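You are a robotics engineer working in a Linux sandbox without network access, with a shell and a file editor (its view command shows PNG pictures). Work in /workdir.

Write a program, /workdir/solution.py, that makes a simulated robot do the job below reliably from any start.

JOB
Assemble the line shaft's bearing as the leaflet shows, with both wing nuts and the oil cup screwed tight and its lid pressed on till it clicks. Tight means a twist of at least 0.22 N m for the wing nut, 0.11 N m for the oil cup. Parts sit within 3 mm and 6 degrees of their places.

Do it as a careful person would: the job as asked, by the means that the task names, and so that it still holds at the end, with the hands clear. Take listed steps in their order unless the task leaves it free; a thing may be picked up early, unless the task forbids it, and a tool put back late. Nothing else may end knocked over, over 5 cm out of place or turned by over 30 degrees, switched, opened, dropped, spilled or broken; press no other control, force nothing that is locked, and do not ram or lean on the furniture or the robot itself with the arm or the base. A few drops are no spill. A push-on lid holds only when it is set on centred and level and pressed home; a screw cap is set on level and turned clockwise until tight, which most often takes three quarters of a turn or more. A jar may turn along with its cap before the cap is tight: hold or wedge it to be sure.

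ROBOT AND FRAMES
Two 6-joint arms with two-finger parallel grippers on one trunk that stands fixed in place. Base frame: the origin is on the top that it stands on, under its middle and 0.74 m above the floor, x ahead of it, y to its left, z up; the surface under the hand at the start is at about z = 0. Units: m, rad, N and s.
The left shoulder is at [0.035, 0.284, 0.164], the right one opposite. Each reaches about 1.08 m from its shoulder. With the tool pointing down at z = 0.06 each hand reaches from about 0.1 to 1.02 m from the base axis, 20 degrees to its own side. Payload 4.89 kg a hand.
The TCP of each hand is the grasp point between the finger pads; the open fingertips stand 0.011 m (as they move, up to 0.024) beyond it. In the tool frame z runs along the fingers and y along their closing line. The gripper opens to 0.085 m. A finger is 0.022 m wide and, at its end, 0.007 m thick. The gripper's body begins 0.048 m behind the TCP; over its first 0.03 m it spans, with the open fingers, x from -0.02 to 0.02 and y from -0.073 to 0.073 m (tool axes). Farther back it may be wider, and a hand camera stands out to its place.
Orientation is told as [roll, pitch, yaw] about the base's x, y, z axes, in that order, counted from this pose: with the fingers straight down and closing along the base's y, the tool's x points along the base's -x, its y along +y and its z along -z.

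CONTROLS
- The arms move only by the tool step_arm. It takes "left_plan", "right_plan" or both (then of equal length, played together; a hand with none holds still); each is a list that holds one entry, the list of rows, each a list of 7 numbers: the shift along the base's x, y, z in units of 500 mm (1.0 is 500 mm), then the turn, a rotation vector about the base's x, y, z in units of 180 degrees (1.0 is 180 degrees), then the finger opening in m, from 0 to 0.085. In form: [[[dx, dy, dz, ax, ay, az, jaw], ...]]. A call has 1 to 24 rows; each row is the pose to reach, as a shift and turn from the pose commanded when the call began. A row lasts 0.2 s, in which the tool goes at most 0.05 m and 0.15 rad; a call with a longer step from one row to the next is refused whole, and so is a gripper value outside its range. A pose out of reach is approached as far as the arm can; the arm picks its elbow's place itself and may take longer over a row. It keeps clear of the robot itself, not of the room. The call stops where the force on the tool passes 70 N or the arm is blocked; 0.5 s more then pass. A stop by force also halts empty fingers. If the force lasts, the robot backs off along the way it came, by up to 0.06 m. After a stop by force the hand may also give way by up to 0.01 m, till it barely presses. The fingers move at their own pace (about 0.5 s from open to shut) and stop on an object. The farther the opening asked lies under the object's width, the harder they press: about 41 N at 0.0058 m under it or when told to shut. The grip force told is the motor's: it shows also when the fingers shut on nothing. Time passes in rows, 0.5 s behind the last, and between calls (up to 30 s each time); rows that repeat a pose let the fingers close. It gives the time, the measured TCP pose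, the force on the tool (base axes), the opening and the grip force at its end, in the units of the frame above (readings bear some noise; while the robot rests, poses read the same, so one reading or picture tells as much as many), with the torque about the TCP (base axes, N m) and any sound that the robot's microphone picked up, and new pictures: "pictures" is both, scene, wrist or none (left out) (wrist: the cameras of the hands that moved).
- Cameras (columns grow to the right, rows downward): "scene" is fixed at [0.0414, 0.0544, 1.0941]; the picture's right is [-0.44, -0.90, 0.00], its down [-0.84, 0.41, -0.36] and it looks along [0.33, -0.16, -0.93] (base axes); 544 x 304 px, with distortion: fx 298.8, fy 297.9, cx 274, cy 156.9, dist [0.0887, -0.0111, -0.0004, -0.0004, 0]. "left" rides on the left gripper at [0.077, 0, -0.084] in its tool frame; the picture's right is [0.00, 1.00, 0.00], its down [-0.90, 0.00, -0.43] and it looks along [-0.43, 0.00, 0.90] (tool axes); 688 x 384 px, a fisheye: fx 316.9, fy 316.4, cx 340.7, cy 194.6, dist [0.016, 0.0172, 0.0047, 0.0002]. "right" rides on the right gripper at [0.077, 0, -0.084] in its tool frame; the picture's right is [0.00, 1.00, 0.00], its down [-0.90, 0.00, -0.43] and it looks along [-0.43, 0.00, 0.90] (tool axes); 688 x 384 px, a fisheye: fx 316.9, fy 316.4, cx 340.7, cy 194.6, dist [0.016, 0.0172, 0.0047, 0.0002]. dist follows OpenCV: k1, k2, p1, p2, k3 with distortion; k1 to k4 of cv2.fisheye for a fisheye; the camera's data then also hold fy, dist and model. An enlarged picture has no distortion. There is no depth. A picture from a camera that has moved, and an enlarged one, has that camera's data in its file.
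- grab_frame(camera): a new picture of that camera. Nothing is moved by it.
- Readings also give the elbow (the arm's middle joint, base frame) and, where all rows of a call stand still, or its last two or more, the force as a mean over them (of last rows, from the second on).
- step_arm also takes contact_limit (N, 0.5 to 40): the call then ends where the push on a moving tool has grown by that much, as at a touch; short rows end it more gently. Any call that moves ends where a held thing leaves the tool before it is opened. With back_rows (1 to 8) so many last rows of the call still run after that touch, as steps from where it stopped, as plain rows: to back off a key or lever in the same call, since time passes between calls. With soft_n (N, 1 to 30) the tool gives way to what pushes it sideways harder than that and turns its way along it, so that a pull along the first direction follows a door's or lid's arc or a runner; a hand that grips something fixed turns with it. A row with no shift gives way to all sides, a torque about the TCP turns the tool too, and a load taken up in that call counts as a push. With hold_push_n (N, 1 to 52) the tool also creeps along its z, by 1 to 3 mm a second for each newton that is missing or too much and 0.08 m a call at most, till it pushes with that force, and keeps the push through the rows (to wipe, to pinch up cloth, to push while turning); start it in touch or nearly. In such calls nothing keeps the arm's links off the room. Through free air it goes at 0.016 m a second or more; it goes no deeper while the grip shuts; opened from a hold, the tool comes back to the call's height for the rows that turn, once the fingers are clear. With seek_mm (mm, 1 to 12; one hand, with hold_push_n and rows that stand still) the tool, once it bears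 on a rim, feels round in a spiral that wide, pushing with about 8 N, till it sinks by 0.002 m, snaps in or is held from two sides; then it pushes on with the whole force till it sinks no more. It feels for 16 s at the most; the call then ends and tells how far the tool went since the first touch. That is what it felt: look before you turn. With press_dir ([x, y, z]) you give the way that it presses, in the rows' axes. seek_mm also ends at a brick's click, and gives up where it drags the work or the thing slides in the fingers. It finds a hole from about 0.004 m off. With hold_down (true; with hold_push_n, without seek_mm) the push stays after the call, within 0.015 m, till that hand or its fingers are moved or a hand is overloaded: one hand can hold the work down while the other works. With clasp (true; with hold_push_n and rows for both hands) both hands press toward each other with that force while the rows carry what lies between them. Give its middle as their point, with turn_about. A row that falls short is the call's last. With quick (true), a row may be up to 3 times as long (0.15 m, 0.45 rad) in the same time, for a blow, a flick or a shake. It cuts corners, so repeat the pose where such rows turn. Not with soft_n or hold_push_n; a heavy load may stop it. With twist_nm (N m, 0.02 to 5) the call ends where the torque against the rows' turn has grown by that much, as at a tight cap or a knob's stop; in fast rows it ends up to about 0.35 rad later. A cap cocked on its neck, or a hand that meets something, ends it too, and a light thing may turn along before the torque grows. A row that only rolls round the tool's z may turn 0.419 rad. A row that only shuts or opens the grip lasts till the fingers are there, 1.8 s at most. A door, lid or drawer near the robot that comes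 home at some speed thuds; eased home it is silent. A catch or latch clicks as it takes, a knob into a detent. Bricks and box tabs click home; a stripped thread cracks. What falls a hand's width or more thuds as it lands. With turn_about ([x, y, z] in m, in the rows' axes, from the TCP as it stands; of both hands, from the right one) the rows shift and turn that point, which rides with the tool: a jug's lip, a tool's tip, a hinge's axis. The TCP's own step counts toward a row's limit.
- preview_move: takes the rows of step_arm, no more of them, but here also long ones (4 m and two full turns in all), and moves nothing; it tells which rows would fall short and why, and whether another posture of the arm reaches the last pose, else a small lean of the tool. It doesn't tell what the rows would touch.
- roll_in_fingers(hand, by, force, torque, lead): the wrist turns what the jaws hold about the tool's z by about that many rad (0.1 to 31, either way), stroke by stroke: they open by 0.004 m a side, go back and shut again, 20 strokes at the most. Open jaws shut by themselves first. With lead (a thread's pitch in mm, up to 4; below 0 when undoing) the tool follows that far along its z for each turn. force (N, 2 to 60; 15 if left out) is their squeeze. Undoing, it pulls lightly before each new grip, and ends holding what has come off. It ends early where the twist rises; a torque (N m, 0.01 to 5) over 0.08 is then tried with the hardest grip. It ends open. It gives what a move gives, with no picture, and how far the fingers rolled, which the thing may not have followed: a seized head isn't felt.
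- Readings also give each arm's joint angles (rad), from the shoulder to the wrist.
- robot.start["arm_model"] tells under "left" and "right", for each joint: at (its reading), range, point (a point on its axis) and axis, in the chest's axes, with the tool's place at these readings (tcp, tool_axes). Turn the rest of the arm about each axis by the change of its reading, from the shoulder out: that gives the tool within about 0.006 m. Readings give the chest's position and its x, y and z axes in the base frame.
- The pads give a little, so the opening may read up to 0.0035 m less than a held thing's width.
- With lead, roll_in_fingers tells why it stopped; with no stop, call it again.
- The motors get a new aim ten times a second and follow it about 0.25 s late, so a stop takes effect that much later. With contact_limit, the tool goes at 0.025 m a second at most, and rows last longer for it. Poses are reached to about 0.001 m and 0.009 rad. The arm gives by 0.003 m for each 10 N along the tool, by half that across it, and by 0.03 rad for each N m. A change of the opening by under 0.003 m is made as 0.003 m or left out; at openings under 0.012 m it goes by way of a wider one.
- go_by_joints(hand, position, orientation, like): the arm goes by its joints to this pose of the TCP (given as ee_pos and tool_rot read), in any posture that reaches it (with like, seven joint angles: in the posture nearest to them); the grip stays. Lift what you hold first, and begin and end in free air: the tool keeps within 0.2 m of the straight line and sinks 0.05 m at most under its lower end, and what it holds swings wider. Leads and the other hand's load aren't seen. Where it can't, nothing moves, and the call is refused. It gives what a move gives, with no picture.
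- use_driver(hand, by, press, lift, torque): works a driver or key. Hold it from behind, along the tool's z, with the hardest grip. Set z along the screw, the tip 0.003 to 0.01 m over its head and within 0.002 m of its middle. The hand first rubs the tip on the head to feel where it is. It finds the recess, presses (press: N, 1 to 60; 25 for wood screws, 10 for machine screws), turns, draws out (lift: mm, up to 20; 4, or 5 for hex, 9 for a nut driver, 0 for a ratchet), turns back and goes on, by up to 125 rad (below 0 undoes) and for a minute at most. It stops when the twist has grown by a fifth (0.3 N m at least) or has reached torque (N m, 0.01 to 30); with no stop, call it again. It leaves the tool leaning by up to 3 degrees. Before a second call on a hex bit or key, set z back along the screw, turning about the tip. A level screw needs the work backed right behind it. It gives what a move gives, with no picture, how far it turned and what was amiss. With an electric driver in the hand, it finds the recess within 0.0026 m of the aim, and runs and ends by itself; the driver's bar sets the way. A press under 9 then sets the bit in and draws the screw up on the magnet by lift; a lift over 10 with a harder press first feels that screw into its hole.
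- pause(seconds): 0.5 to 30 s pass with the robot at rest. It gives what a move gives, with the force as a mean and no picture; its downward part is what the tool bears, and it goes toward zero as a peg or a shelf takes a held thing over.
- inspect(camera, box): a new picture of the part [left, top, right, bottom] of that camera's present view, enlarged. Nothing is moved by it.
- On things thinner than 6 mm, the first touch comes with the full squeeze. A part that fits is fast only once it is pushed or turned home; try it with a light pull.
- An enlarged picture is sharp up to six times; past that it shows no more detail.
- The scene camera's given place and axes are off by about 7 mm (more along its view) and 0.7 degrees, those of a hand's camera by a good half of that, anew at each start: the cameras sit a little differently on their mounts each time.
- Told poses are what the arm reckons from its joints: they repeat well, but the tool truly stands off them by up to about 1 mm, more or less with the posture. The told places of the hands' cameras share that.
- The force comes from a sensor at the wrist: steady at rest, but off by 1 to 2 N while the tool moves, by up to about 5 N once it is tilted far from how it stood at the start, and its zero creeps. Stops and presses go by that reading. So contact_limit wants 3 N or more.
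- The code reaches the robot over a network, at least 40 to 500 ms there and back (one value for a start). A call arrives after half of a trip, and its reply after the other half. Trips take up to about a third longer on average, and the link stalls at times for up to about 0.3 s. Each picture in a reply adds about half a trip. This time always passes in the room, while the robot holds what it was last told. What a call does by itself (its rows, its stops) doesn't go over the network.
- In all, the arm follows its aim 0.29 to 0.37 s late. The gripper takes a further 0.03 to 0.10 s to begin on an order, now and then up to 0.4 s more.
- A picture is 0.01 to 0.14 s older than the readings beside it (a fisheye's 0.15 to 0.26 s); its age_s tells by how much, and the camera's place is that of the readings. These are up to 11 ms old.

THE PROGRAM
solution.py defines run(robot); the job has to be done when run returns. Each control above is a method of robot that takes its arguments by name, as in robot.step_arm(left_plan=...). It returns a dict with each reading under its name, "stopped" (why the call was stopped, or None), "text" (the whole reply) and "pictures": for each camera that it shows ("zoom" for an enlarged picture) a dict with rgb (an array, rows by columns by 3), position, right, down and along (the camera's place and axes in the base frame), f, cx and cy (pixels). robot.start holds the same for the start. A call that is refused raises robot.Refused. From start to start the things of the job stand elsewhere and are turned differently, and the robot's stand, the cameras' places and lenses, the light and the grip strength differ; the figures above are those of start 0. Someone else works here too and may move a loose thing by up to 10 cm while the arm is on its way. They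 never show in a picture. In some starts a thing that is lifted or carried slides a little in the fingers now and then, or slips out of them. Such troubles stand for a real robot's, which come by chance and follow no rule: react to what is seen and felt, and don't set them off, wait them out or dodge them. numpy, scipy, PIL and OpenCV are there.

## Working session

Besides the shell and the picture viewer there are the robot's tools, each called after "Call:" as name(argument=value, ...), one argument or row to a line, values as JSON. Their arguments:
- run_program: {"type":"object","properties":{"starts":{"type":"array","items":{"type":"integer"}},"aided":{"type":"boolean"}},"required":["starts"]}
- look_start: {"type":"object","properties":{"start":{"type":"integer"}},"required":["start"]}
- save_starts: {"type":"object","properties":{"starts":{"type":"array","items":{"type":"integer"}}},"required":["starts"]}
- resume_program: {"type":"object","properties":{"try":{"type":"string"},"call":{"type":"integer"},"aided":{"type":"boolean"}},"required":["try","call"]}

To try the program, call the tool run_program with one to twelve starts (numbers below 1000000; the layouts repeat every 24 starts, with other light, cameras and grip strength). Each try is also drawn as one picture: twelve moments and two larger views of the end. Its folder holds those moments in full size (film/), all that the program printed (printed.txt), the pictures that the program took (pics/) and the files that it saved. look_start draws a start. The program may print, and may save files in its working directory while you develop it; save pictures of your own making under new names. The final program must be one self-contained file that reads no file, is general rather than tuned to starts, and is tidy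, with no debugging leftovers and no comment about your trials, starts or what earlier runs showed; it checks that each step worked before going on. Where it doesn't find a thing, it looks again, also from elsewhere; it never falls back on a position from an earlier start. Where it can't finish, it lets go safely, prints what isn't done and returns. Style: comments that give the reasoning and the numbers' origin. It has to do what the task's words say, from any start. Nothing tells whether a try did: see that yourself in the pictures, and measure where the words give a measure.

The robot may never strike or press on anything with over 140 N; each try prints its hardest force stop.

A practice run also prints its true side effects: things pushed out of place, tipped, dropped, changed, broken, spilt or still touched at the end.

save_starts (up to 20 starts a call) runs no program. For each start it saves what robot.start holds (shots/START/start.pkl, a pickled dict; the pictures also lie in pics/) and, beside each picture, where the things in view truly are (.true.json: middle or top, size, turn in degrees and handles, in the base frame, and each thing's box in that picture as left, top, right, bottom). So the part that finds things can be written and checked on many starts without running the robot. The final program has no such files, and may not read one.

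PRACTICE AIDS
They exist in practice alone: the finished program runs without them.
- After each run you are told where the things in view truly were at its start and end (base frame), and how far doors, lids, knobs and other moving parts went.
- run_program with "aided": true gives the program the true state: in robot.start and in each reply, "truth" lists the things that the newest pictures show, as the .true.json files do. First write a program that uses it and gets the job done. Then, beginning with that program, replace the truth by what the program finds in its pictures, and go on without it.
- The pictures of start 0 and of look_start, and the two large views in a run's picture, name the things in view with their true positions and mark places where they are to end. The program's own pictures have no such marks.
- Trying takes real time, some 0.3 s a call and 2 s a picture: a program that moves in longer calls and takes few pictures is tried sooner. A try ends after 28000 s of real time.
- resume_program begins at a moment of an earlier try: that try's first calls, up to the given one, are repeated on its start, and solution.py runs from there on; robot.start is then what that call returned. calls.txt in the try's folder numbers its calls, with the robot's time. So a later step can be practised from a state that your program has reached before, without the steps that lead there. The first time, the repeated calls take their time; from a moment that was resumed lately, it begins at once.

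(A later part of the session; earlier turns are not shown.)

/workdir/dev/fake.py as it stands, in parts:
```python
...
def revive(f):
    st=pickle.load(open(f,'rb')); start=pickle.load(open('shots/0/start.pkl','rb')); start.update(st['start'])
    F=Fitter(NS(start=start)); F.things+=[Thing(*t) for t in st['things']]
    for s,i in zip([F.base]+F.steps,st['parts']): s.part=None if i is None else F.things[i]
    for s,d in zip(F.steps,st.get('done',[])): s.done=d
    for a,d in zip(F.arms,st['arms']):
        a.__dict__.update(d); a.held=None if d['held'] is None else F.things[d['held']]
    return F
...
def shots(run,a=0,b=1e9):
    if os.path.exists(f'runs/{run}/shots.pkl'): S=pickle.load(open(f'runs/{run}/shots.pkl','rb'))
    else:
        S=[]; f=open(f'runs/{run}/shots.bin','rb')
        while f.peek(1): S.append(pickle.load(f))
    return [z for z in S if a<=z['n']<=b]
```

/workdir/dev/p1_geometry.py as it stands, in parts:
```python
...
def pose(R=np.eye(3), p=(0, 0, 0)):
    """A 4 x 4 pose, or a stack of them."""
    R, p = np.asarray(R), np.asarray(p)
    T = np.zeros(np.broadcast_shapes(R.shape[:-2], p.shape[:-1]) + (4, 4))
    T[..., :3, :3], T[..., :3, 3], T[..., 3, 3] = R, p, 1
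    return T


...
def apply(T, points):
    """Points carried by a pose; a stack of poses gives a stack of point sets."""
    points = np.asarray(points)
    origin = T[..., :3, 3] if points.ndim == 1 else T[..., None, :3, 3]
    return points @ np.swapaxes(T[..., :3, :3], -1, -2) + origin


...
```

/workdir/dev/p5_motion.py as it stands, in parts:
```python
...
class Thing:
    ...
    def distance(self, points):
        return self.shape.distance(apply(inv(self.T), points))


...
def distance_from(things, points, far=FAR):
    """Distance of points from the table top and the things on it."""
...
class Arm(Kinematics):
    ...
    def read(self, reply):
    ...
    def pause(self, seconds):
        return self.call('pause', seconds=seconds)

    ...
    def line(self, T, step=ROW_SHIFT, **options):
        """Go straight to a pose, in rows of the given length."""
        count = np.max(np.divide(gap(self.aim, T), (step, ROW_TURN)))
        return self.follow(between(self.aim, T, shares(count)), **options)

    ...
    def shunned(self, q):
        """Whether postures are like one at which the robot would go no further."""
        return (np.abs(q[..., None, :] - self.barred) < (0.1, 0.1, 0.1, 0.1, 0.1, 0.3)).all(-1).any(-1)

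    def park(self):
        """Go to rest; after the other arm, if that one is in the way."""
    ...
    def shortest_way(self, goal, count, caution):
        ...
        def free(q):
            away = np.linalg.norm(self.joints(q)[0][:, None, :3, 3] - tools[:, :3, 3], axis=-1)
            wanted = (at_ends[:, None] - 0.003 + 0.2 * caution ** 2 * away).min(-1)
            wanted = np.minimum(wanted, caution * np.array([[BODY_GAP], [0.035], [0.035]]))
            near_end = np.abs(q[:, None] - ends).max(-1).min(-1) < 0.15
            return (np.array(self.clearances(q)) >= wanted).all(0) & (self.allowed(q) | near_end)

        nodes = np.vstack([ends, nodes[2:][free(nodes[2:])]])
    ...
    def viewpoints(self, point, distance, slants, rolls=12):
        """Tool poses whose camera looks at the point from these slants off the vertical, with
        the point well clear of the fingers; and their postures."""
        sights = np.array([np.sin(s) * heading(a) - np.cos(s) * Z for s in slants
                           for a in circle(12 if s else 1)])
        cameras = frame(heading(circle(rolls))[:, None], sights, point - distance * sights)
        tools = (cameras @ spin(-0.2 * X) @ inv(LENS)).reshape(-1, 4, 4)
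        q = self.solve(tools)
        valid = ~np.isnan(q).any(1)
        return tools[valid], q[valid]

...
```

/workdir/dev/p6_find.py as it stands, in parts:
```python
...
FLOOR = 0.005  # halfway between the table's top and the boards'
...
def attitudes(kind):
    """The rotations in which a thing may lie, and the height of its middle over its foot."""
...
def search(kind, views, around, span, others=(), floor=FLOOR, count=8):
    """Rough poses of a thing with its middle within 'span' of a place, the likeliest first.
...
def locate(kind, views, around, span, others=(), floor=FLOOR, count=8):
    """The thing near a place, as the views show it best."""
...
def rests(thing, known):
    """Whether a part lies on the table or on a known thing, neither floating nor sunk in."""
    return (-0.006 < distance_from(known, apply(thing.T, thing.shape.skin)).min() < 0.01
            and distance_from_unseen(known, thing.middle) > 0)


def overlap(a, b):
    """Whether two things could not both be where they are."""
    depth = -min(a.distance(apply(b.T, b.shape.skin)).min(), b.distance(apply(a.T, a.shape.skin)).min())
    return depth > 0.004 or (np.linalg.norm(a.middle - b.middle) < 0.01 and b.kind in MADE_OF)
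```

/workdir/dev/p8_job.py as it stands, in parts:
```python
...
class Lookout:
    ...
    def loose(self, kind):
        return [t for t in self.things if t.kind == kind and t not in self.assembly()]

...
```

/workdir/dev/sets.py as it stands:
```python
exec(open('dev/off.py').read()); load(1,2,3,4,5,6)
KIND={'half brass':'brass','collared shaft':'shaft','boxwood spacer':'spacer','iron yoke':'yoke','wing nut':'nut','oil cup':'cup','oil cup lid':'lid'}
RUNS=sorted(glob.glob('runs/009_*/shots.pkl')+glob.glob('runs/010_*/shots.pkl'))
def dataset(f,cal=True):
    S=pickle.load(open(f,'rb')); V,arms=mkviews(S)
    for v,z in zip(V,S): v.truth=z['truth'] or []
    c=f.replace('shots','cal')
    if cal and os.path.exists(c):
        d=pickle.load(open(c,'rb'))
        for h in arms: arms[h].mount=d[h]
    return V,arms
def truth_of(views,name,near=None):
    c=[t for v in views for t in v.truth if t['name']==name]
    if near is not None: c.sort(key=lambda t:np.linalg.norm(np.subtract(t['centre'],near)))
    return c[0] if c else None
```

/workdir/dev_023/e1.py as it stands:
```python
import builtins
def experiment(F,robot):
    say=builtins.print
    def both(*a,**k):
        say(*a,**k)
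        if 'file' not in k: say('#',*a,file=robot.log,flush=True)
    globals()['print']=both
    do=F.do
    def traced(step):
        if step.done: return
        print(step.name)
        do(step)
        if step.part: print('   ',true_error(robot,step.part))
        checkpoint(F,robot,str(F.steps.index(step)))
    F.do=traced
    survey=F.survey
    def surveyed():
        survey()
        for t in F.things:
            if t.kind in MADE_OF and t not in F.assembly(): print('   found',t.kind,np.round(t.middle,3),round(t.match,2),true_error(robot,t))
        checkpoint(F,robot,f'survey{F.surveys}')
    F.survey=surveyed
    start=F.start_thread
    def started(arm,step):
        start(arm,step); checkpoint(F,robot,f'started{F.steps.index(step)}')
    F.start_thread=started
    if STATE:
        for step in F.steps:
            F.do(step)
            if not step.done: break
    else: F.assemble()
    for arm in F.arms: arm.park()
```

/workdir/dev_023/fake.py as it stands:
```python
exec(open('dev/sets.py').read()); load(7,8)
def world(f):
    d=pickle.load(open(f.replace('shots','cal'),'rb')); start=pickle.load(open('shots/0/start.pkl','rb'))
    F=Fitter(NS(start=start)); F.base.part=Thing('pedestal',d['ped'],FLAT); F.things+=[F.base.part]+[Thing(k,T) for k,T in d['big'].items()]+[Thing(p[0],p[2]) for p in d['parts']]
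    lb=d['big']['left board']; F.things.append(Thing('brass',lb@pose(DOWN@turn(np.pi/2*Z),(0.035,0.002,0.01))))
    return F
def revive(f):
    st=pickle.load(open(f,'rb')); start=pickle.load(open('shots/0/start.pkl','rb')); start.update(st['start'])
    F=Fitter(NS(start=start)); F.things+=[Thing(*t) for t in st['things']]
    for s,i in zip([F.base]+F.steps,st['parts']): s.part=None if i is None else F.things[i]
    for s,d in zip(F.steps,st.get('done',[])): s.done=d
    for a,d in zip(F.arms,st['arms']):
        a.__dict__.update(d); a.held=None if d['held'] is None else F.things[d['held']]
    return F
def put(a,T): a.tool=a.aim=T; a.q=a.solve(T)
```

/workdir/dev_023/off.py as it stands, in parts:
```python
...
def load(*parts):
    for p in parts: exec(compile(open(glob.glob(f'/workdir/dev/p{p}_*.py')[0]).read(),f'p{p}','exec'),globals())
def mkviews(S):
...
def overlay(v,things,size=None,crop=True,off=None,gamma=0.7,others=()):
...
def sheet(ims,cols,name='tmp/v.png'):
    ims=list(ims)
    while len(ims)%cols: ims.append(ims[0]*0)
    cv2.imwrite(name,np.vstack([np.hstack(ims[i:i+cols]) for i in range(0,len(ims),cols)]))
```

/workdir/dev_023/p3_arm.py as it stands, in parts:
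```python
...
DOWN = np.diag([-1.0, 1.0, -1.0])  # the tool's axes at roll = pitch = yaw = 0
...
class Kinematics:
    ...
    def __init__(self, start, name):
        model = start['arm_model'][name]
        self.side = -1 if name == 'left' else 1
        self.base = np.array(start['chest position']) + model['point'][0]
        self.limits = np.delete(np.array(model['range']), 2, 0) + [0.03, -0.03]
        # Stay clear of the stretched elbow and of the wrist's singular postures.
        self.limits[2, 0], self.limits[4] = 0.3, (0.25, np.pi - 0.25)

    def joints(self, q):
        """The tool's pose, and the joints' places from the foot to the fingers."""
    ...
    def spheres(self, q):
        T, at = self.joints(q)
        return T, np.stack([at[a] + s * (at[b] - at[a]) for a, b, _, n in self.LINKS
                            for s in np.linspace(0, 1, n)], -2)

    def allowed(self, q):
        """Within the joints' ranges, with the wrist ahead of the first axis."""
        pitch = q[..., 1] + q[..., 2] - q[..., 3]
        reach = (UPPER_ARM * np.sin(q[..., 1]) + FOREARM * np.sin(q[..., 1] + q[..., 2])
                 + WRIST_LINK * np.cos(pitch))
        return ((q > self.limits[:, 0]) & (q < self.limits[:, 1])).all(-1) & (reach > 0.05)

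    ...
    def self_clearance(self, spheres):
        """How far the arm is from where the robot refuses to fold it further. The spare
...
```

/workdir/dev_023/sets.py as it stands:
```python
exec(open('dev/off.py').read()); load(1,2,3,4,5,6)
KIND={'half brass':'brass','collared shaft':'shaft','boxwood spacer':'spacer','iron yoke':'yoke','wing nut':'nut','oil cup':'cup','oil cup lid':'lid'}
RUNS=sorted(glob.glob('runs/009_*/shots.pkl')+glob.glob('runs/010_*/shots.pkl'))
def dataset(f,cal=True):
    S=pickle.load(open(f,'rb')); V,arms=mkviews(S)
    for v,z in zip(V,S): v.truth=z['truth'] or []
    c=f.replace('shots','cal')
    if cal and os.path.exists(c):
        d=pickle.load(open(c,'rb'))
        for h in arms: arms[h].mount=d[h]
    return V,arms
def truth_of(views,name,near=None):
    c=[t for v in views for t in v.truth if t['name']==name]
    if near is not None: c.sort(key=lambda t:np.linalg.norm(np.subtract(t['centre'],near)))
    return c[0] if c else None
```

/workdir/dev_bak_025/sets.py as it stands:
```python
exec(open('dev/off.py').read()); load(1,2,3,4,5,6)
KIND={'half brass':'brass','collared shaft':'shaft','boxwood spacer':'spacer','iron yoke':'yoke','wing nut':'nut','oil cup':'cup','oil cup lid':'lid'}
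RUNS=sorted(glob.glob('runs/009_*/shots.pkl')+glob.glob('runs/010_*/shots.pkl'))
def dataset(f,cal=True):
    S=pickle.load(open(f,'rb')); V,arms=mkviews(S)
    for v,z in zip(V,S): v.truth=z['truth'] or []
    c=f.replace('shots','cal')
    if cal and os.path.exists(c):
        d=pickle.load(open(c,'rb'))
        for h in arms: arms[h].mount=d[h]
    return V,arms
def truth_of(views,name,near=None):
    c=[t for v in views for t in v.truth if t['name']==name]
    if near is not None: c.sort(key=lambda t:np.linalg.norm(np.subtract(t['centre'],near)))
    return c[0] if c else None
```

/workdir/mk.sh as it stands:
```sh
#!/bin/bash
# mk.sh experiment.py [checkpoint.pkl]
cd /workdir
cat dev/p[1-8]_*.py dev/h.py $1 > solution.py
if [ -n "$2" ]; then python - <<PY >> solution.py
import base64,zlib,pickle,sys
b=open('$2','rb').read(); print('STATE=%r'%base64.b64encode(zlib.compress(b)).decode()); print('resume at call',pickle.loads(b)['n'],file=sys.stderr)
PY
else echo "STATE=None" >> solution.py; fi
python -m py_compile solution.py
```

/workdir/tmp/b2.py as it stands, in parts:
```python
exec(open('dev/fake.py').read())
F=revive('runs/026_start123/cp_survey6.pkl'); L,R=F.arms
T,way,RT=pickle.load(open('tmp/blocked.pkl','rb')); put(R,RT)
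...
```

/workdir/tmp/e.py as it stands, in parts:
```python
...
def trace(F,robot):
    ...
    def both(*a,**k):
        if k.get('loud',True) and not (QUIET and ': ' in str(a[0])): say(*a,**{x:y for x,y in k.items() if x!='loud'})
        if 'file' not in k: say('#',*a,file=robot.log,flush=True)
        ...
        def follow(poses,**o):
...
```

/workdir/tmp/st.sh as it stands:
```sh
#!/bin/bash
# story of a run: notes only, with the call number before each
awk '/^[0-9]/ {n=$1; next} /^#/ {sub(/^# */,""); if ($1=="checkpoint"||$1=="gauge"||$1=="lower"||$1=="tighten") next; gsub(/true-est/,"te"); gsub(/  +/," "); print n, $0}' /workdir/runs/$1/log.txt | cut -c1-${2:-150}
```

```bash
cd /workdir && cat > tmp/b3.py <<'EOF'
exec(open('dev/fake.py').read())
import re
F=revive('runs/026_start123/cp_survey6.pkl'); L,R=F.arms
D=pickle.load(open('runs/029_start123/probe.pkl','rb'))
print(collections.Counter(re.sub(r'[\d.]+(, )?','',t)[:140] for _,_,t in D))
tab={}
for name,qs,t in D:
    m=re.search(r'fall short: row (\d+)',t); k=int(m[1])-1 if m else None
    a=L if name=='left' else R
    sc=a.self_clearance(a.spheres(qs)[1])
    tab.setdefault((name,qs[-1,4]>2,round(qs[0,3],1)),[]).append('   .      ' if k is None else f'{qs[k,4]:4.2f}/{sc[k]*1000:<4.0f} ')
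for k in sorted(tab): print(f'{k[0][0]} {int(k[1])} {k[2]:4}',''.join(tab[k]))
print(np.arange(-np.pi+0.2,np.pi,0.4).round(2))
EOF
python tmp/b3.py
```

```text
Counter({'every row is in reach': 463, "left hand would fall short: row  (row : the arm would meet the robot's body; short by  m and  rad; no clear posture reaches the last pose fr": 131, "right hand would fall short: row  (row : the arm would meet the robot's body; short by  m and  rad; no clear posture reaches the last pose f": 44, "left hand would fall short: row  (row : the arm would meet the robot's body; short by  m and  rad; another posture of the arm reaches the la": 28, "right hand would fall short: row  (row : the arm would meet the robot's body; short by  m and  rad; another posture of the arm reaches the l": 6})
l 0 -0.9    .         .         .         .         .         .         .         .         .         .         .         .         .         .         .         .      
l 0 -0.6    .         .         .         .         .         .         .         .         .         .         .         .         .         .         .         .      
l 0 -0.3    .         .         .         .         .         .         .         .         .         .         .         .         .         .         .         .      
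l 0 -0.0    .         .         .         .         .         .         .         .         .         .         .         .         .         .         .         .      
l 0  0.3    .         .         .         .         .         .         .         .         .         .         .         .         .         .         .         .      
l 0  0.6    .         .         .         .         .         .         .         .         .         .         .         .         .         .         .         .      
l 0  0.9    .         .         .         .         .         .         .         .         .         .         .         .         .         .         .         .      
l 0  1.2    .         .         .         .         .         .         .         .         .         .         .         .         .         .         .         .      
l 0  1.5    .         .         .         .         .         .         .         .         .         .         .         .         .         .         .         .      
l 0  1.8    .         .         .         .         .         .         .         .         .         .         .         .         .         .         .         .      
l 0  2.1    .         .         .         .         .         .         .         .         .         .         .         .         .         .         .         .      
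l 0  2.4    .         .         .         .         .         .         .         .         .         .         .         .         .         .         .         .      
l 0  2.7    .         .         .         .         .         .         .         .         .         .         .         .         .         .         .         .      
l 0  3.0    .         .         .         .         .         .         .         .         .         .         .         .         .         .         .         .      
l 0  3.3    .         .         .         .         .         .         .         .         .         .         .         .         .         .         .         .      
l 0  3.6    .         .         .         .         .         .         .         .         .         .         .         .         .         .         .         .      
l 1 -0.9 1.89/-20  2.01/-50  2.14/-60  2.14/-64  1.95/-54  1.89/-27  1.82/-23  1.82/-22  1.89/-18  2.08/-35  2.14/-42  2.08/-35  1.95/-27  1.89/-28  1.82/-24  1.82/-21  
l 1 -0.6 1.70/-25  1.82/-32  1.95/-30  1.95/-45  1.89/-73  1.82/-47  1.70/-19  1.70/-25  1.70/-24  1.82/-29  1.95/-30  1.89/-25  1.89/-36  1.76/-19  1.70/-20  1.70/-26  
l 1 -0.3 1.70/-16  1.70/-17  1.82/-31  1.89/-34  1.95/-37  2.01/-58  1.89/-41  1.76/-24  1.70/-17  1.70/-16  1.82/-29  1.89/-32  1.95/-35  2.01/-39  1.89/-32  1.76/-25  
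l 1 -0.0    .      2.20/-10  1.95/-13  2.01/-16  2.14/-19  2.27/-27  2.90/-22     .         .      2.20/-13  1.95/-13  2.01/-15  2.14/-18  2.33/-15     .         .      
l 1  0.3    .      2.71/9    2.39/0    2.39/-5   2.58/-6   2.77/2       .         .         .      2.65/-13  2.39/-1   2.46/-7   2.58/-5   2.84/2       .         .      
l 1  0.6    .      2.77/21   2.65/6    2.65/2    2.77/2       .         .         .         .      2.71/8    2.65/5    2.65/2    2.77/4       .         .         .      
l 1  0.9    .      2.71/29   2.71/15   2.71/11   2.84/11      .         .         .         .      2.71/21   2.71/14   2.71/11   2.90/11      .         .         .      
l 1  1.2    .      2.65/37   2.65/26   2.71/21   2.84/21      .         .         .         .      2.65/35   2.65/25   2.71/22   2.90/20      .         .         .      
l 1  1.5    .      2.65/43   2.65/34   2.65/34   2.84/30      .         .         .         .      2.65/41   2.65/33   2.71/30   2.84/32      .         .         .      
l 1  1.8    .      2.65/47   2.58/44   2.65/41   2.77/41      .         .         .         .      2.58/49   2.58/44   2.65/42   2.84/38      .         .         .      
l 1  2.1    .      2.58/53   2.58/48   2.65/46   2.77/40      .         .         .         .      2.58/51   2.58/48   2.65/47   2.77/48      .         .         .      
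l 1  2.4    .      2.58/52   2.58/49   2.65/48   2.77/32      .         .         .         .      2.58/51   2.58/49   2.65/50   2.77/49      .         .         .      
l 1  2.7    .      2.65/44   2.58/48   2.65/48   2.77/23      .         .         .         .      2.58/49   2.58/49   2.65/50   2.77/44      .         .         .      
l 1  3.0    .      2.71/31   2.58/44   2.65/45   2.77/12      .         .         .         .      2.65/37   2.58/45   2.65/47   2.77/37      .         .         .      
l 1  3.3    .      2.77/16   2.65/31   2.65/36   2.77/1       .         .         .         .      2.71/22   2.65/32   2.65/39   2.84/22      .         .         .      
l 1  3.6 2.90/4    2.77/6    2.65/22   2.71/20   2.84/-13     .         .         .      2.90/3    2.71/13   2.65/23   2.71/22   2.84/10      .         .         .      
r 0 -0.6    .         .         .         .         .         .         .         .         .         .         .         .         .         .         .         .      
r 0  0.3    .         .         .         .         .         .         .         .         .         .         .         .         .         .         .         .      
r 0  1.2    .         .         .         .         .         .         .         .         .         .         .         .         .         .         .         .      
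r 0  2.1    .         .         .         .         .         .         .         .         .         .         .         .         .         .         .         .      
r 0  3.0    .         .         .         .         .         .         .         .         .         .         .         .         .         .         .         .      
r 1 -0.6 1.70/-25  1.76/-23  1.95/-30  1.95/-45  1.89/-73  1.82/-47  1.70/-19  1.70/-25  1.70/-24  1.82/-29  1.95/-30  1.89/-25  1.89/-36  1.76/-19  1.70/-20  1.70/-26  
r 1  0.3    .      2.77/8    2.39/0    2.39/-5   2.58/-6   2.77/2       .         .         .      2.65/-13  2.39/-1   2.46/-7   2.58/-5   2.84/2       .         .      
r 1  1.2    .      2.65/37   2.65/26   2.71/21   2.84/21      .         .         .         .      2.65/35   2.65/25   2.71/22   2.90/20      .         .         .      
r 1  2.1    .      2.58/53   2.58/48   2.65/46   2.77/40      .         .         .         .      2.58/51   2.58/48   2.65/47   2.77/48      .         .         .      
r 1  3.0    .      2.71/31   2.65/37   2.65/45   2.77/12      .         .         .         .      2.65/37   2.58/45   2.65/47   2.77/37      .         .         .      
[-2.94 -2.54 -2.14 -1.74 -1.34 -0.94 -0.54 -0.14  0.26  0.66  1.06  1.46
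  1.86  2.26  2.66  3.06]
```

```bash
cd /workdir && python - <<'EOF'
import pickle,numpy as np
T,way,RT=pickle.load(open('tmp/blocked.pkl','rb'))
open('tmp/e5.py','w').write(f'''
def experiment(F,robot):
    L,R=F.arms
    for arm in F.arms:
        x, y, z = arm.tool[:3, 3]
        arm.line(pose(DOWN, (min(x, 0.45), y, max(z, 0.34))))
    L.park(); R.park()
    way=np.array({way.tolist()})
    call=L.call
    def loud(control,**k):
        r=call(control,**k); print(control,r['stopped'],[l for l in r['text'].split('\\n') if not l.startswith(('right_','left_','chest','t:'))]); return r
    L.call=loud
    for first_part,rows in ((50,way[50::2]),(50,way[50:74]),(58,way[58:82])):
        L.follow(L.joints(np.linspace(L.q,way[first_part],60))[0])
        L.follow(L.joints(rows)[0])
        L.pause(1.0)
    L.park()
    L.pause(1.0)
''')
EOF
./mk.sh tmp/e5.py
```

```text
(no output)
```

Call:
run_program(
  starts=[123],
  aided=true,
)

```text
start 123: the program ran to its end; ended at 70 s after 21 calls; force stops 0; side effects: none; picture: runs/030_start123/film.png
truly, at the start (base frame, m): bearing pedestal middle [0.238, 0.049, 0.05], turned 171.0 degrees; half brass middle [0.252, 0.235, 0.023], turned -130.0 degrees; half brass middle [0.365, 0.337, 0.023], turned 90.0 degrees; collared shaft middle [0.441, 0.446, 0.018], turned 12.0 degrees; boxwood spacer middle [0.253, 0.359, 0.016], turned -153.0 degrees; boxwood spacer middle [0.211, 0.443, 0.006], turned 23.0 degrees; iron yoke middle [0.214, -0.112, 0.027], turned -151.0 degrees; wing nut middle [0.357, -0.224, 0.017], turned -109.0 degrees; wing nut middle [0.419, -0.093, 0.017], turned 123.0 degrees; oil cup middle [0.324, -0.309, 0.014], turned -169.0 degrees; oil cup lid middle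 [0.443, -0.223, 0.012], turned 21.0 degrees; bearing leaflet middle [0.607, 0.075, 0.133], turned -85.0 degrees; left bearing board middle [0.33, 0.335, 0.015], turned -90.0 degrees; right bearing board middle [0.329, -0.178, 0.01], turned -95.0 degrees
truly, at the end (base frame, m): bearing pedestal middle [0.238, 0.049, 0.05], turned 171.0 degrees; half brass middle [0.252, 0.235, 0.023], turned -130.0 degrees; half brass middle [0.365, 0.337, 0.023], turned 90.0 degrees; collared shaft middle [0.441, 0.446, 0.018], turned 12.0 degrees; boxwood spacer middle [0.253, 0.359, 0.016], turned -153.0 degrees; boxwood spacer middle [0.211, 0.443, 0.006], turned 23.0 degrees; iron yoke middle [0.214, -0.112, 0.027], turned -151.0 degrees; wing nut middle [0.357, -0.224, 0.017], turned -109.0 degrees; wing nut middle [0.419, -0.093, 0.017], turned 123.0 degrees; oil cup middle [0.324, -0.309, 0.014], turned -169.0 degrees; oil cup lid middle [0.443, -0.223, 0.012], turned 21.0 degrees; new carrot seed tin middle [0.42, -0.68, 0.141], turned -74.0 degrees; stone dish middle [0.23, -0.7, 0.146], turned -14.0 degrees; left bearing board middle [0.33, 0.335, 0.015], turned -90.0 degrees; cabbage seed drawer middle [0.372, -0.735, -0.037], slid to 0.0 (shut 0.0, open 0.195)
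truly, parts that move: cabbage seed drawer slides from 0 (shut) to 195 (open) mm: 0 at the start, 0 to 0 on the way, 0 at the end
step_arm None ["left joints allow a turn about the tool's z of: [1.92, -4.014]"]
step_arm None ["left joints allow a turn about the tool's z of: [1.745, -4.189]"]
step_arm None ["left joints allow a turn about the tool's z of: [0.175, -1.745]"]
step_arm None ["left hand out of reach, approached as far as the arm can: row 10 (row 10: the arm would meet the robot's body; short by 0.017 m and 0.052 rad)", "left joints allow a turn about the tool's z of: [0.0, -1.745]"]
pause None []
step_arm None ["left joints allow a turn about the tool's z of: [0.0, -1.745]"]
step_arm None ["left joints allow a turn about the tool's z of: [0.175, -1.745]"]
step_arm None ["left joints allow a turn about the tool's z of: [0.175, -1.745]"]
step_arm None ["left hand out of reach, approached as far as the arm can: row 17 (row 17: the arm would meet the robot's body; short by 0.004 m and 0.017 rad)", "left joints allow a turn about the tool's z of: [0.0, -1.745]"]
pause None []
step_arm None ["left joints allow a turn about the tool's z of: [0.0, -1.745]"]
step_arm None ["left joints allow a turn about the tool's z of: [0.0, -1.745]"]
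step_arm None ["left joints allow a turn about the tool's z of: [0.0, -1.745]"]
step_arm None ["left hand out of reach, approached as far as the arm can: row 10 (row 10: the arm would meet the robot's body; short by 0.011 m and 0.035 rad)", "left joints allow a turn about the tool's z of: [0.0, -1.745]"]
pause None []
step_arm None ["left joints allow a turn about the tool's z of: [2.269, -3.84]"]
pause None []
peak MB 104 real 37 sim 69.8 pictures 0
```

```bash
cd /workdir && cat > solution.py <<'EOF'
def run(robot):
    print(robot.start.get('text'))
    print(robot.pause(seconds=1.0)['text'])
EOF
```

```text
(no output)
```

Call:
resume_program(
  try="026_start123",
  call=1110,
  aided=true,
)

```text
start 123: the program ran to its end; ended at 2140 s after 1 calls; force stops 0; side effects: pb cup is still touched; picture: runs/031_start123/film.png
truly, at the start (base frame, m): bearing pedestal middle [0.238, 0.049, 0.05], turned 171.0 degrees; half brass middle [0.252, 0.235, 0.023], turned -130.0 degrees; half brass middle [0.365, 0.337, 0.023], turned 90.0 degrees; collared shaft middle [0.441, 0.446, 0.018], turned 12.0 degrees; boxwood spacer middle [0.253, 0.359, 0.016], turned -153.0 degrees; boxwood spacer middle [0.211, 0.443, 0.006], turned 23.0 degrees; iron yoke middle [0.214, -0.112, 0.027], turned -151.0 degrees; wing nut middle [0.357, -0.224, 0.017], turned -109.0 degrees; wing nut middle [0.419, -0.093, 0.017], turned 123.0 degrees; oil cup middle [0.324, -0.309, 0.014], turned -169.0 degrees; oil cup lid middle [0.443, -0.223, 0.012], turned 21.0 degrees; bearing leaflet middle [0.607, 0.075, 0.133], turned -85.0 degrees; left bearing board middle [0.33, 0.335, 0.015], turned -90.0 degrees; right bearing board middle [0.329, -0.178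, 0.01], turned -95.0 degrees
truly, at the end (base frame, m): bearing pedestal middle [0.238, 0.049, 0.05], turned 171.0 degrees; half brass middle [0.238, 0.049, 0.053], turned 171.0 degrees; half brass middle [0.238, 0.05, 0.078], turned 172.0 degrees; collared shaft middle [0.238, 0.049, 0.065], turned 172.0 degrees; boxwood spacer middle [0.297, 0.04, 0.072], turned 157.0 degrees; boxwood spacer middle [0.179, 0.059, 0.072], turned -37.0 degrees; iron yoke middle [0.238, 0.05, 0.097], turned 171.0 degrees; wing nut middle [0.297, 0.04, 0.102], turned -124.0 degrees; wing nut middle [0.179, 0.059, 0.102], turned 43.0 degrees; oil cup middle [0.237, 0.048, 0.148], turned -14.0 degrees; oil cup lid middle [0.443, -0.223, 0.012], turned 21.0 degrees; right bearing board middle [0.329, -0.178, 0.01], turned -95.0 degrees; left bearing board middle [0.33, 0.335, 0.015], turned -90.0 degrees; bearing leaflet middle [0.607, 0.074, 0.133], turned -85.0 degrees
truly, parts that move: cabbage seed drawer slides from 0 (shut) to 195 (open) mm: 0 at the start, 0 to 0 on the way, 0 at the end
t: 2138.8
left_ee_pos: [0.1964, 0.1783, 0.3224]
left_tool_rot: [0.988, 0.695, -2.014]
left_contact_force: [-0.1, 2.1, 0.4]
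left_torque: [-0.03, 0.08, -0.25]
left_gripper_width: 0.0852
left_grip_force: 0.1
left_joint angles: [1.339, -0.623, 0.0, 2.543, 2.447, 2.63, -1.372]
left_elbow: [-0.0041, 0.6599, 0.5091]
left hand out of reach, approached as far as the arm can: row 24 (row 24: the arm would meet the robot's body; short by 0.015 m and 0.07 rad)
right_ee_pos: [0.2374, 0.0487, 0.1694]
right_tool_rot: [-0.007, -0.004, -3.11]
right_contact_force: [-0.3, 0.1, -1.8]
right_torque: [0.01, -0.06, -0.02]
right_gripper_width: 0.0296
right_grip_force: 22.0
right_joint angles: [0.934, 0.075, 0.0, 1.965, 2.044, 1.564, -2.239]
right_elbow: [0.0731, -0.3901, 0.5881]
left joints allow a turn about the tool's z of: [0.175, -1.745]
chest position: [-0.0001, -0.0, 0.164]
chest axes: [[1.0, -0.0003, 0.0], [0.0003, 1.0, 0.0], [0.0, 0.0, 1.0]]
stops so far: 1
stopped in row 24 (left hand): the arm was blocked (arm near the robot's body); the commanded pose is now the measured one
t: 2140.3
left_ee_pos: [0.1967, 0.1783, 0.3225]
left_tool_rot: [0.985, 0.693, -2.012]
left_contact_force: [0.0, 2.0, 1.0]
left_mean force: [-0.06, 2.07, 0.91]
left_torque: [-0.03, 0.16, -0.23]
left_gripper_width: 0.0852
left_grip_force: 0.2
left_joint angles: [1.337, -0.623, 0.0, 2.543, 2.443, 2.628, -1.37]
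left_elbow: [-0.0041, 0.6599, 0.5091]
right_ee_pos: [0.2374, 0.0486, 0.1694]
right_tool_rot: [-0.007, -0.004, -3.11]
right_contact_force: [0.0, -0.3, -1.8]
right_mean force: [-0.07, -0.11, -1.87]
right_torque: [0.06, -0.02, -0.01]
right_gripper_width: 0.0296
right_grip_force: 21.8
right_joint angles: [0.935, 0.075, 0.0, 1.965, 2.044, 1.564, -2.239]
right_elbow: [0.0731, -0.3901, 0.5881]
chest position: [-0.0001, -0.0001, 0.164]
chest axes: [[1.0, 0.0, 0.0], [0.0, 1.0, 0.0], [0.0, 0.0, 1.0]]
stops so far: 1
```

```bash
cd /workdir && python - <<'EOF'
import re
def sub(f,a,b):
    s=open(f).read(); assert s.count(a)==1,(f,a,s.count(a)); open(f,'w').write(s.replace(a,b))
sub('dev/p3_arm.py','''        # Stay clear of the stretched elbow and of the wrist's singular postures.
        self.limits[2, 0], self.limits[4] = 0.3, (0.25, np.pi - 0.25)''','''        # Stay clear of the stretched elbow and of the wrist's singular posture. Bent by more
        # than 2.5 rad, the wrist brings the fingers' knuckles up against its own housing.
        self.limits[2, 0], self.limits[4] = 0.3, (0.25, 2.5)''')
sub('dev/p5_motion.py','''.all(0) & (self.allowed(q) | near_end)''','''.all(0) & (
                near_end | self.allowed(q) & ~self.shunned(q))''')
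sub('dev/p5_motion.py','''        valid = ~np.isnan(q).any(1)
        return tools[valid], q[valid]''','''        valid = ~np.isnan(q).any(1) & ~self.shunned(q)
        return tools[valid], q[valid]''')
sub('dev/h.py',"not (QUIET and ': ' in str(a[0]))","not (QUIET and 'file' not in k and ': ' in str(a[0]))")
EOF
tmp/st.sh 026_start133 170 | awk '$1>=640 && $1<=900'; echo; tmp/st.sh 026_start121 170 | tail -50; cat dev/off.py | head -80
```

```text
659 inspect 0.76 0.75 [0.2, 0.7, 72.3] te [ 1.7 -0.3 -1.7] tilt 180 yaw -107.0
659 ==== yoke
669 examine yoke 0.78 [ 0.2329 -0.2582 0.029 ] 0.0 te [1.1 0.2 1. ] tilt 0 yaw -15.0
669 plan ('right', 1.1, 0.027, 0.006, None)
680 INJECT drop yoke [0.261 0.021 0.173] in pedestal frame [-0.044 -0.022 0.173]
682 yoke: the yoke has slipped out
692 examine yoke 0.8 [0.2608 0.0212 0.1015] 0.0 te [ 47.2 -16.2 -38.5] tilt 39 yaw -50.0
692 yoke: the yoke is not where it was
737 found yoke [0.296 0.019 0.042] 0.52 te [ 11.7 -13.5 21.1] tilt 39 yaw -50.0
744 examine yoke 0.53 [0.2963 0.0185 0.0419] 141.0 te [ 11.7 -13.5 21.1] tilt 39 yaw -50.0
744 yoke: the yoke is not where it was
787 found yoke [0.247 0.23 0.038] 0.53 te [ 61.5 -224.9 25.2] tilt 39 yaw -50.0
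794 examine yoke 0.59 [0.2465 0.2299 0.0378] 133.0 te [ 61.5 -224.9 25.2] tilt 39 yaw -50.0
794 yoke: the yoke is not where it was
839 found yoke [0.297 0.019 0.043] 0.5 te [ 10.6 -13.8 20.2] tilt 39 yaw -50.0
846 examine yoke 0.59 [0.2974 0.0188 0.0428] 141.0 te [ 10.6 -13.8 20.2] tilt 39 yaw -50.0
846 yoke: the yoke is not where it was

2 ==== lower half brass
48 found yoke [ 0.268 -0.222 0.028] 0.74 te [-0.5 1.1 2.4] tilt 0 yaw 51.0
48 found spacer [0.26 0.345 0.016] 0.73 te [-1. -0.2 -0.3] tilt 0 yaw -56.0
48 found spacer [0.318 0.219 0.012] 0.73 te [-2. -0.9 -0.2] tilt 37 yaw -20.0
48 found brass [0.367 0.338 0.023] 0.55 te [-1.8 -0.8 -0.1] tilt 180 yaw 90.0
48 found shaft [0.371 0.274 0.027] 0.49 te [-1.4 -0.7 1.6] tilt 3 yaw -90.0
48 found nut [ 0.392 -0.091 0.005] 0.59 te [-3.1 0.4 4.2] tilt 94 yaw 13.0
48 found brass [0.236 0.233 0.017] 0.51 te [-1.2 -0.6 1.2] tilt 12 yaw -74.0
48 found lid [ 0.324 -0.337 0.014] 0.55 te [-1. 1.2 1.1] tilt 46 yaw -74.0
48 found cup [ 0.505 -0.3 0.014] 0.5 te [-2.4 0.5 0.9] tilt 90 yaw -48.0
48 found nut [ 0.404 -0.339 0.007] 0.49 te [-1.3 1. -0.3] tilt 112 yaw -180.0
55 examine brass 0.81 [0.2361 0.2325 0.0182] 13.0 te [-1.1 -0.5 -0.2] tilt 12 yaw -74.0
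55 plan ('left', 2.5, 0.052, 0.003, None)
86 inspect 0.75 0.79 [0.5, 0.5, 11.0] te [-0.9 -0.2 -0.4] tilt 0 yaw -128.0
86 ==== shaft
95 examine shaft 0.67 [0.3714 0.2735 0.0299] 90.0 te [-1.4 -0.5 -0.9] tilt 3 yaw -90.0
95 plan ('left', 1.21, 0.025, 0.006, None)
106 INJECT drop shaft [0.245 0.057 0.172] in pedestal frame [ 0.021 -0.006 0.171]
108 shaft: the shaft has slipped out
117 examine shaft 0.67 [0.2449 0.0574 0.0757] 90.0 te [ 48.1 -30.4 -31.7] tilt 46 yaw -108.0
117 shaft: the shaft is not where it was
186 shaft: no shaft is found
260 shaft: no shaft is found
335 shaft: no shaft is found
405 shaft: no shaft is found
479 shaft: no shaft is found
554 shaft: no shaft is found
624 shaft: no shaft is found
670 found shaft [0.294 0.027 0.045] 0.66 te [-0.9 0.2 -0.9] tilt 46 yaw -108.0
677 examine shaft 0.66 [0.2939 0.0268 0.0449] 50.0 te [-0.9 0.2 -0.9] tilt 46 yaw -108.0
677 shaft: the shaft is not where it was
750 shaft: no shaft is found
820 shaft: no shaft is found
895 shaft: no shaft is found
942 found shaft [0.294 0.026 0.045] 0.56 te [-1.1 0.5 -0.7] tilt 46 yaw -108.0
949 examine shaft 0.64 [0.2941 0.0265 0.0447] 50.0 te [-1.1 0.5 -0.7] tilt 46 yaw -108.0
949 shaft: the shaft is not where it was
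950 UNDONE ['shaft', 'upper half brass', 'first spacer', 'second spacer', 'yoke', 'first wing nut', 'second wing nut', 'oil cup', 'lid']
950 peak MB 580
950 real 3934 sim 2924.2 pictures 282
# offline helpers: load the program's parts and recorded pictures
import pickle, glob, time, sys, os, json
from types import SimpleNamespace as NS
def load(*parts):
    for p in parts: exec(compile(open(glob.glob(f'/workdir/dev/p{p}_*.py')[0]).read(),f'p{p}','exec'),globals())
def mkviews(S):
    for z in S:
        if z['rgb'].ndim<3: z['rgb']=cv2.imdecode(z['rgb'],1)
    arms={h:NS(name=h,mount=np.eye(4),tool=shift([0,0,5.]),width=0.085) for h in('left','right')}
    far=NS(tool=shift([0,0,5.]),width=0.085); V=[]
    for z in S:
        a=arms[z['hand']]; a.tool=z['tool']; a.width=z.get('width',0.085); a.other=NS(tool=z.get('otool',far.tool),width=z.get('owidth',0.085))
        v=View(z,a); v.tag=z.get('tag'); V.append(v)
    return V,arms
def overlay(v,things,size=None,crop=True,off=None,gamma=0.7,others=()):
    im=np.uint8(255*(v.rgb[:,:,::-1]/255.)**gamma).copy(); allp=[]
    for t in things:
        e=Edges(v,t.shape,t.T,others,most=1500); 
        if len(e.points): allp.append(v.project(apply(t.T,e.points)+(0 if off is None else off)))
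    P=np.concatenate(allp) if allp else np.array([[0,0],[687,687.]])
    c=(P.min(0)+P.max(0))/2; h=(P.max(0)-P.min(0)).max()*0.6+5
    if not crop: c=np.array([344,344.]); h=344
    size=size or 688; k=size/2/h
    im=cv2.warpAffine(im,np.array([[k,0,size/2-k*c[0]],[0,k,size/2-k*c[1]]]),(size,size),flags=cv2.INTER_LINEAR)
    for p in (P-c)*k+size/2: cv2.circle(im,(int(p[0]*16),int(p[1]*16)),10,(255,255,0),-1,cv2.LINE_AA,4)
    return im
def sheet(ims,cols,name='tmp/v.png'):
    ims=list(ims)
    while len(ims)%cols: ims.append(ims[0]*0)
    cv2.imwrite(name,np.vstack([np.hstack(ims[i:i+cols]) for i in range(0,len(ims),cols)]))Traceback (most recent call last):
  File "<stdin>", line 13, in <module>
  File "<stdin>", line 3, in sub
AssertionError: ('dev/h.py', "not (QUIET and ': ' in str(a[0]))", 0)
```

```bash
cd /workdir && grep -n "QUIET" dev/*.py tmp/e.py; sed -i "s/not (QUIET and ': ' in str(a\[0\]))/not (QUIET and 'file' not in k and ': ' in str(a[0]))/" dev/e1.py; grep -n QUIET dev/e1.py; tmp/st.sh 026_start133 170 | awk '$1>=840 && $1<=1000'; python - <<'EOF'
exec(open('dev/fake.py').read())
S=shots('026_start133',741,744)+shots('026_start133',791,794)+shots('026_start133',843,846); V,arms=mkviews(S)
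sheet([cv2.resize(np.uint8(255*(v.rgb[:,:,::-1]/255.)**0.7),(460,460)) for v in V],3)
EOF
```

```text
dev/e1.py:2:QUIET=True
dev/e1.py:6:        if k.get('loud',True) and not (QUIET and ': ' in str(a[0])): say(*a,**{x:y for x,y in k.items() if x!='loud'})
tmp/e.py:2:QUIET=True
tmp/e.py:6:        if k.get('loud',True) and not (QUIET and ': ' in str(a[0])): say(*a,**{x:y for x,y in k.items() if x!='loud'})
2:QUIET=True
6:        if k.get('loud',True) and not (QUIET and 'file' not in k and ': ' in str(a[0])): say(*a,**{x:y for x,y in k.items() if x!='loud'})
846 examine yoke 0.59 [0.2974 0.0188 0.0428] 141.0 te [ 10.6 -13.8 20.2] tilt 39 yaw -50.0
846 yoke: the yoke is not where it was
919 found yoke [0.296 0.019 0.042] 0.36 te [ 11.7 -13.7 21. ] tilt 39 yaw -50.0
926 examine yoke 0.47 [0.2959 0.018 0.0427] 141.0 te [ 12.1 -13. 20.3] tilt 39 yaw -50.0
926 plan ('left', 0.4, 0.039, 0.006, (0.027, array([0.37, 0.11, 0.13])))
929 confirm yoke 0.41
929 yoke: the yoke has moved
938 examine yoke 0.59 [0.2959 0.0179 0.0426] 141.0 te [ 12.1 -12.9 20.4] tilt 39 yaw -50.0
938 plan ('left', 0.66, 0.039, 0.003, (0.027, array([0.37, 0.11, 0.13])))
941 confirm yoke 0.59
971 yoke: the fingers did not shut on the yoke as they should
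```

View /workdir/tmp/v.png

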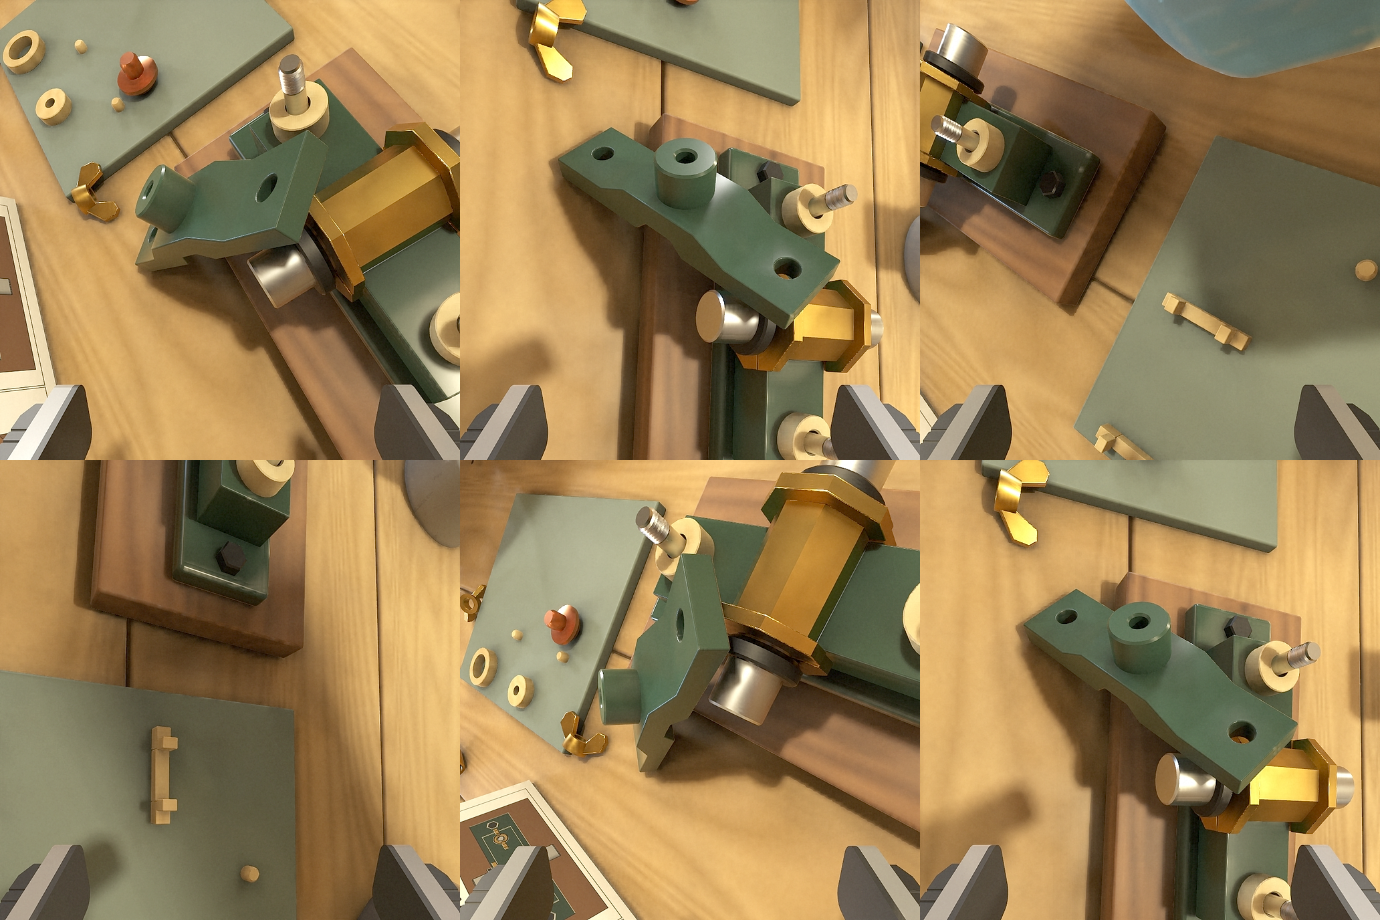

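```bash
cd /workdir && cat > tmp/b4.py <<'EOF'
exec(open('dev/fake.py').read())
F=revive('runs/026_start121/cp_survey9.pkl'); sh=F.loose('shaft')[0]
for t in F.others(sh):
    d=-min(sh.distance(apply(t.T,t.shape.skin)).min(), t.distance(apply(sh.T,sh.shape.skin)).min())
    if d>-0.02: print(t.kind,round(d,4),np.linalg.norm(sh.middle-t.middle))
Z2=shots('026_start121',671,677); V,arms=mkviews(Z2); arms[Z2[0]['hand']].mount=Z2[0]['mount']
others=F.others(sh)
for span in (0.014,0.035):
    seen=locate('shaft',V,sh.middle,span,others,max(FLOOR,apply(sh.T,sh.shape.skin)[:,2].min()))
    print(seen.match,seen.middle,rests(seen,others),distance_from(others,apply(seen.T,seen.shape.skin)).min(),[t.kind for t in others if overlap(seen,t)])
for k in ('yoke','shaft','brass'):
    print(k,len(attitudes(k)[0]),attitudes(k)[1].max())
sheet([overlay(v,[seen,F.steps[0].part],crop=False,size=600) for v in V],2)
EOF
python tmp/b4.py
```

```text
pedestal 0.0001 0.06871757306594013
brass 0.0038 0.06898169734175907
0.6507592579722788 [0.29413472 0.02693014 0.0443341 ] True -0.00018543656915426254 ['brass']
0.6507592579722788 [0.29413472 0.02693014 0.0443341 ] True -0.00018543656915426254 ['brass']
yoke 2772 0.04375386084973595
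shaft 216 0.046997533545311845
brass 5976 0.03779503565278119
```

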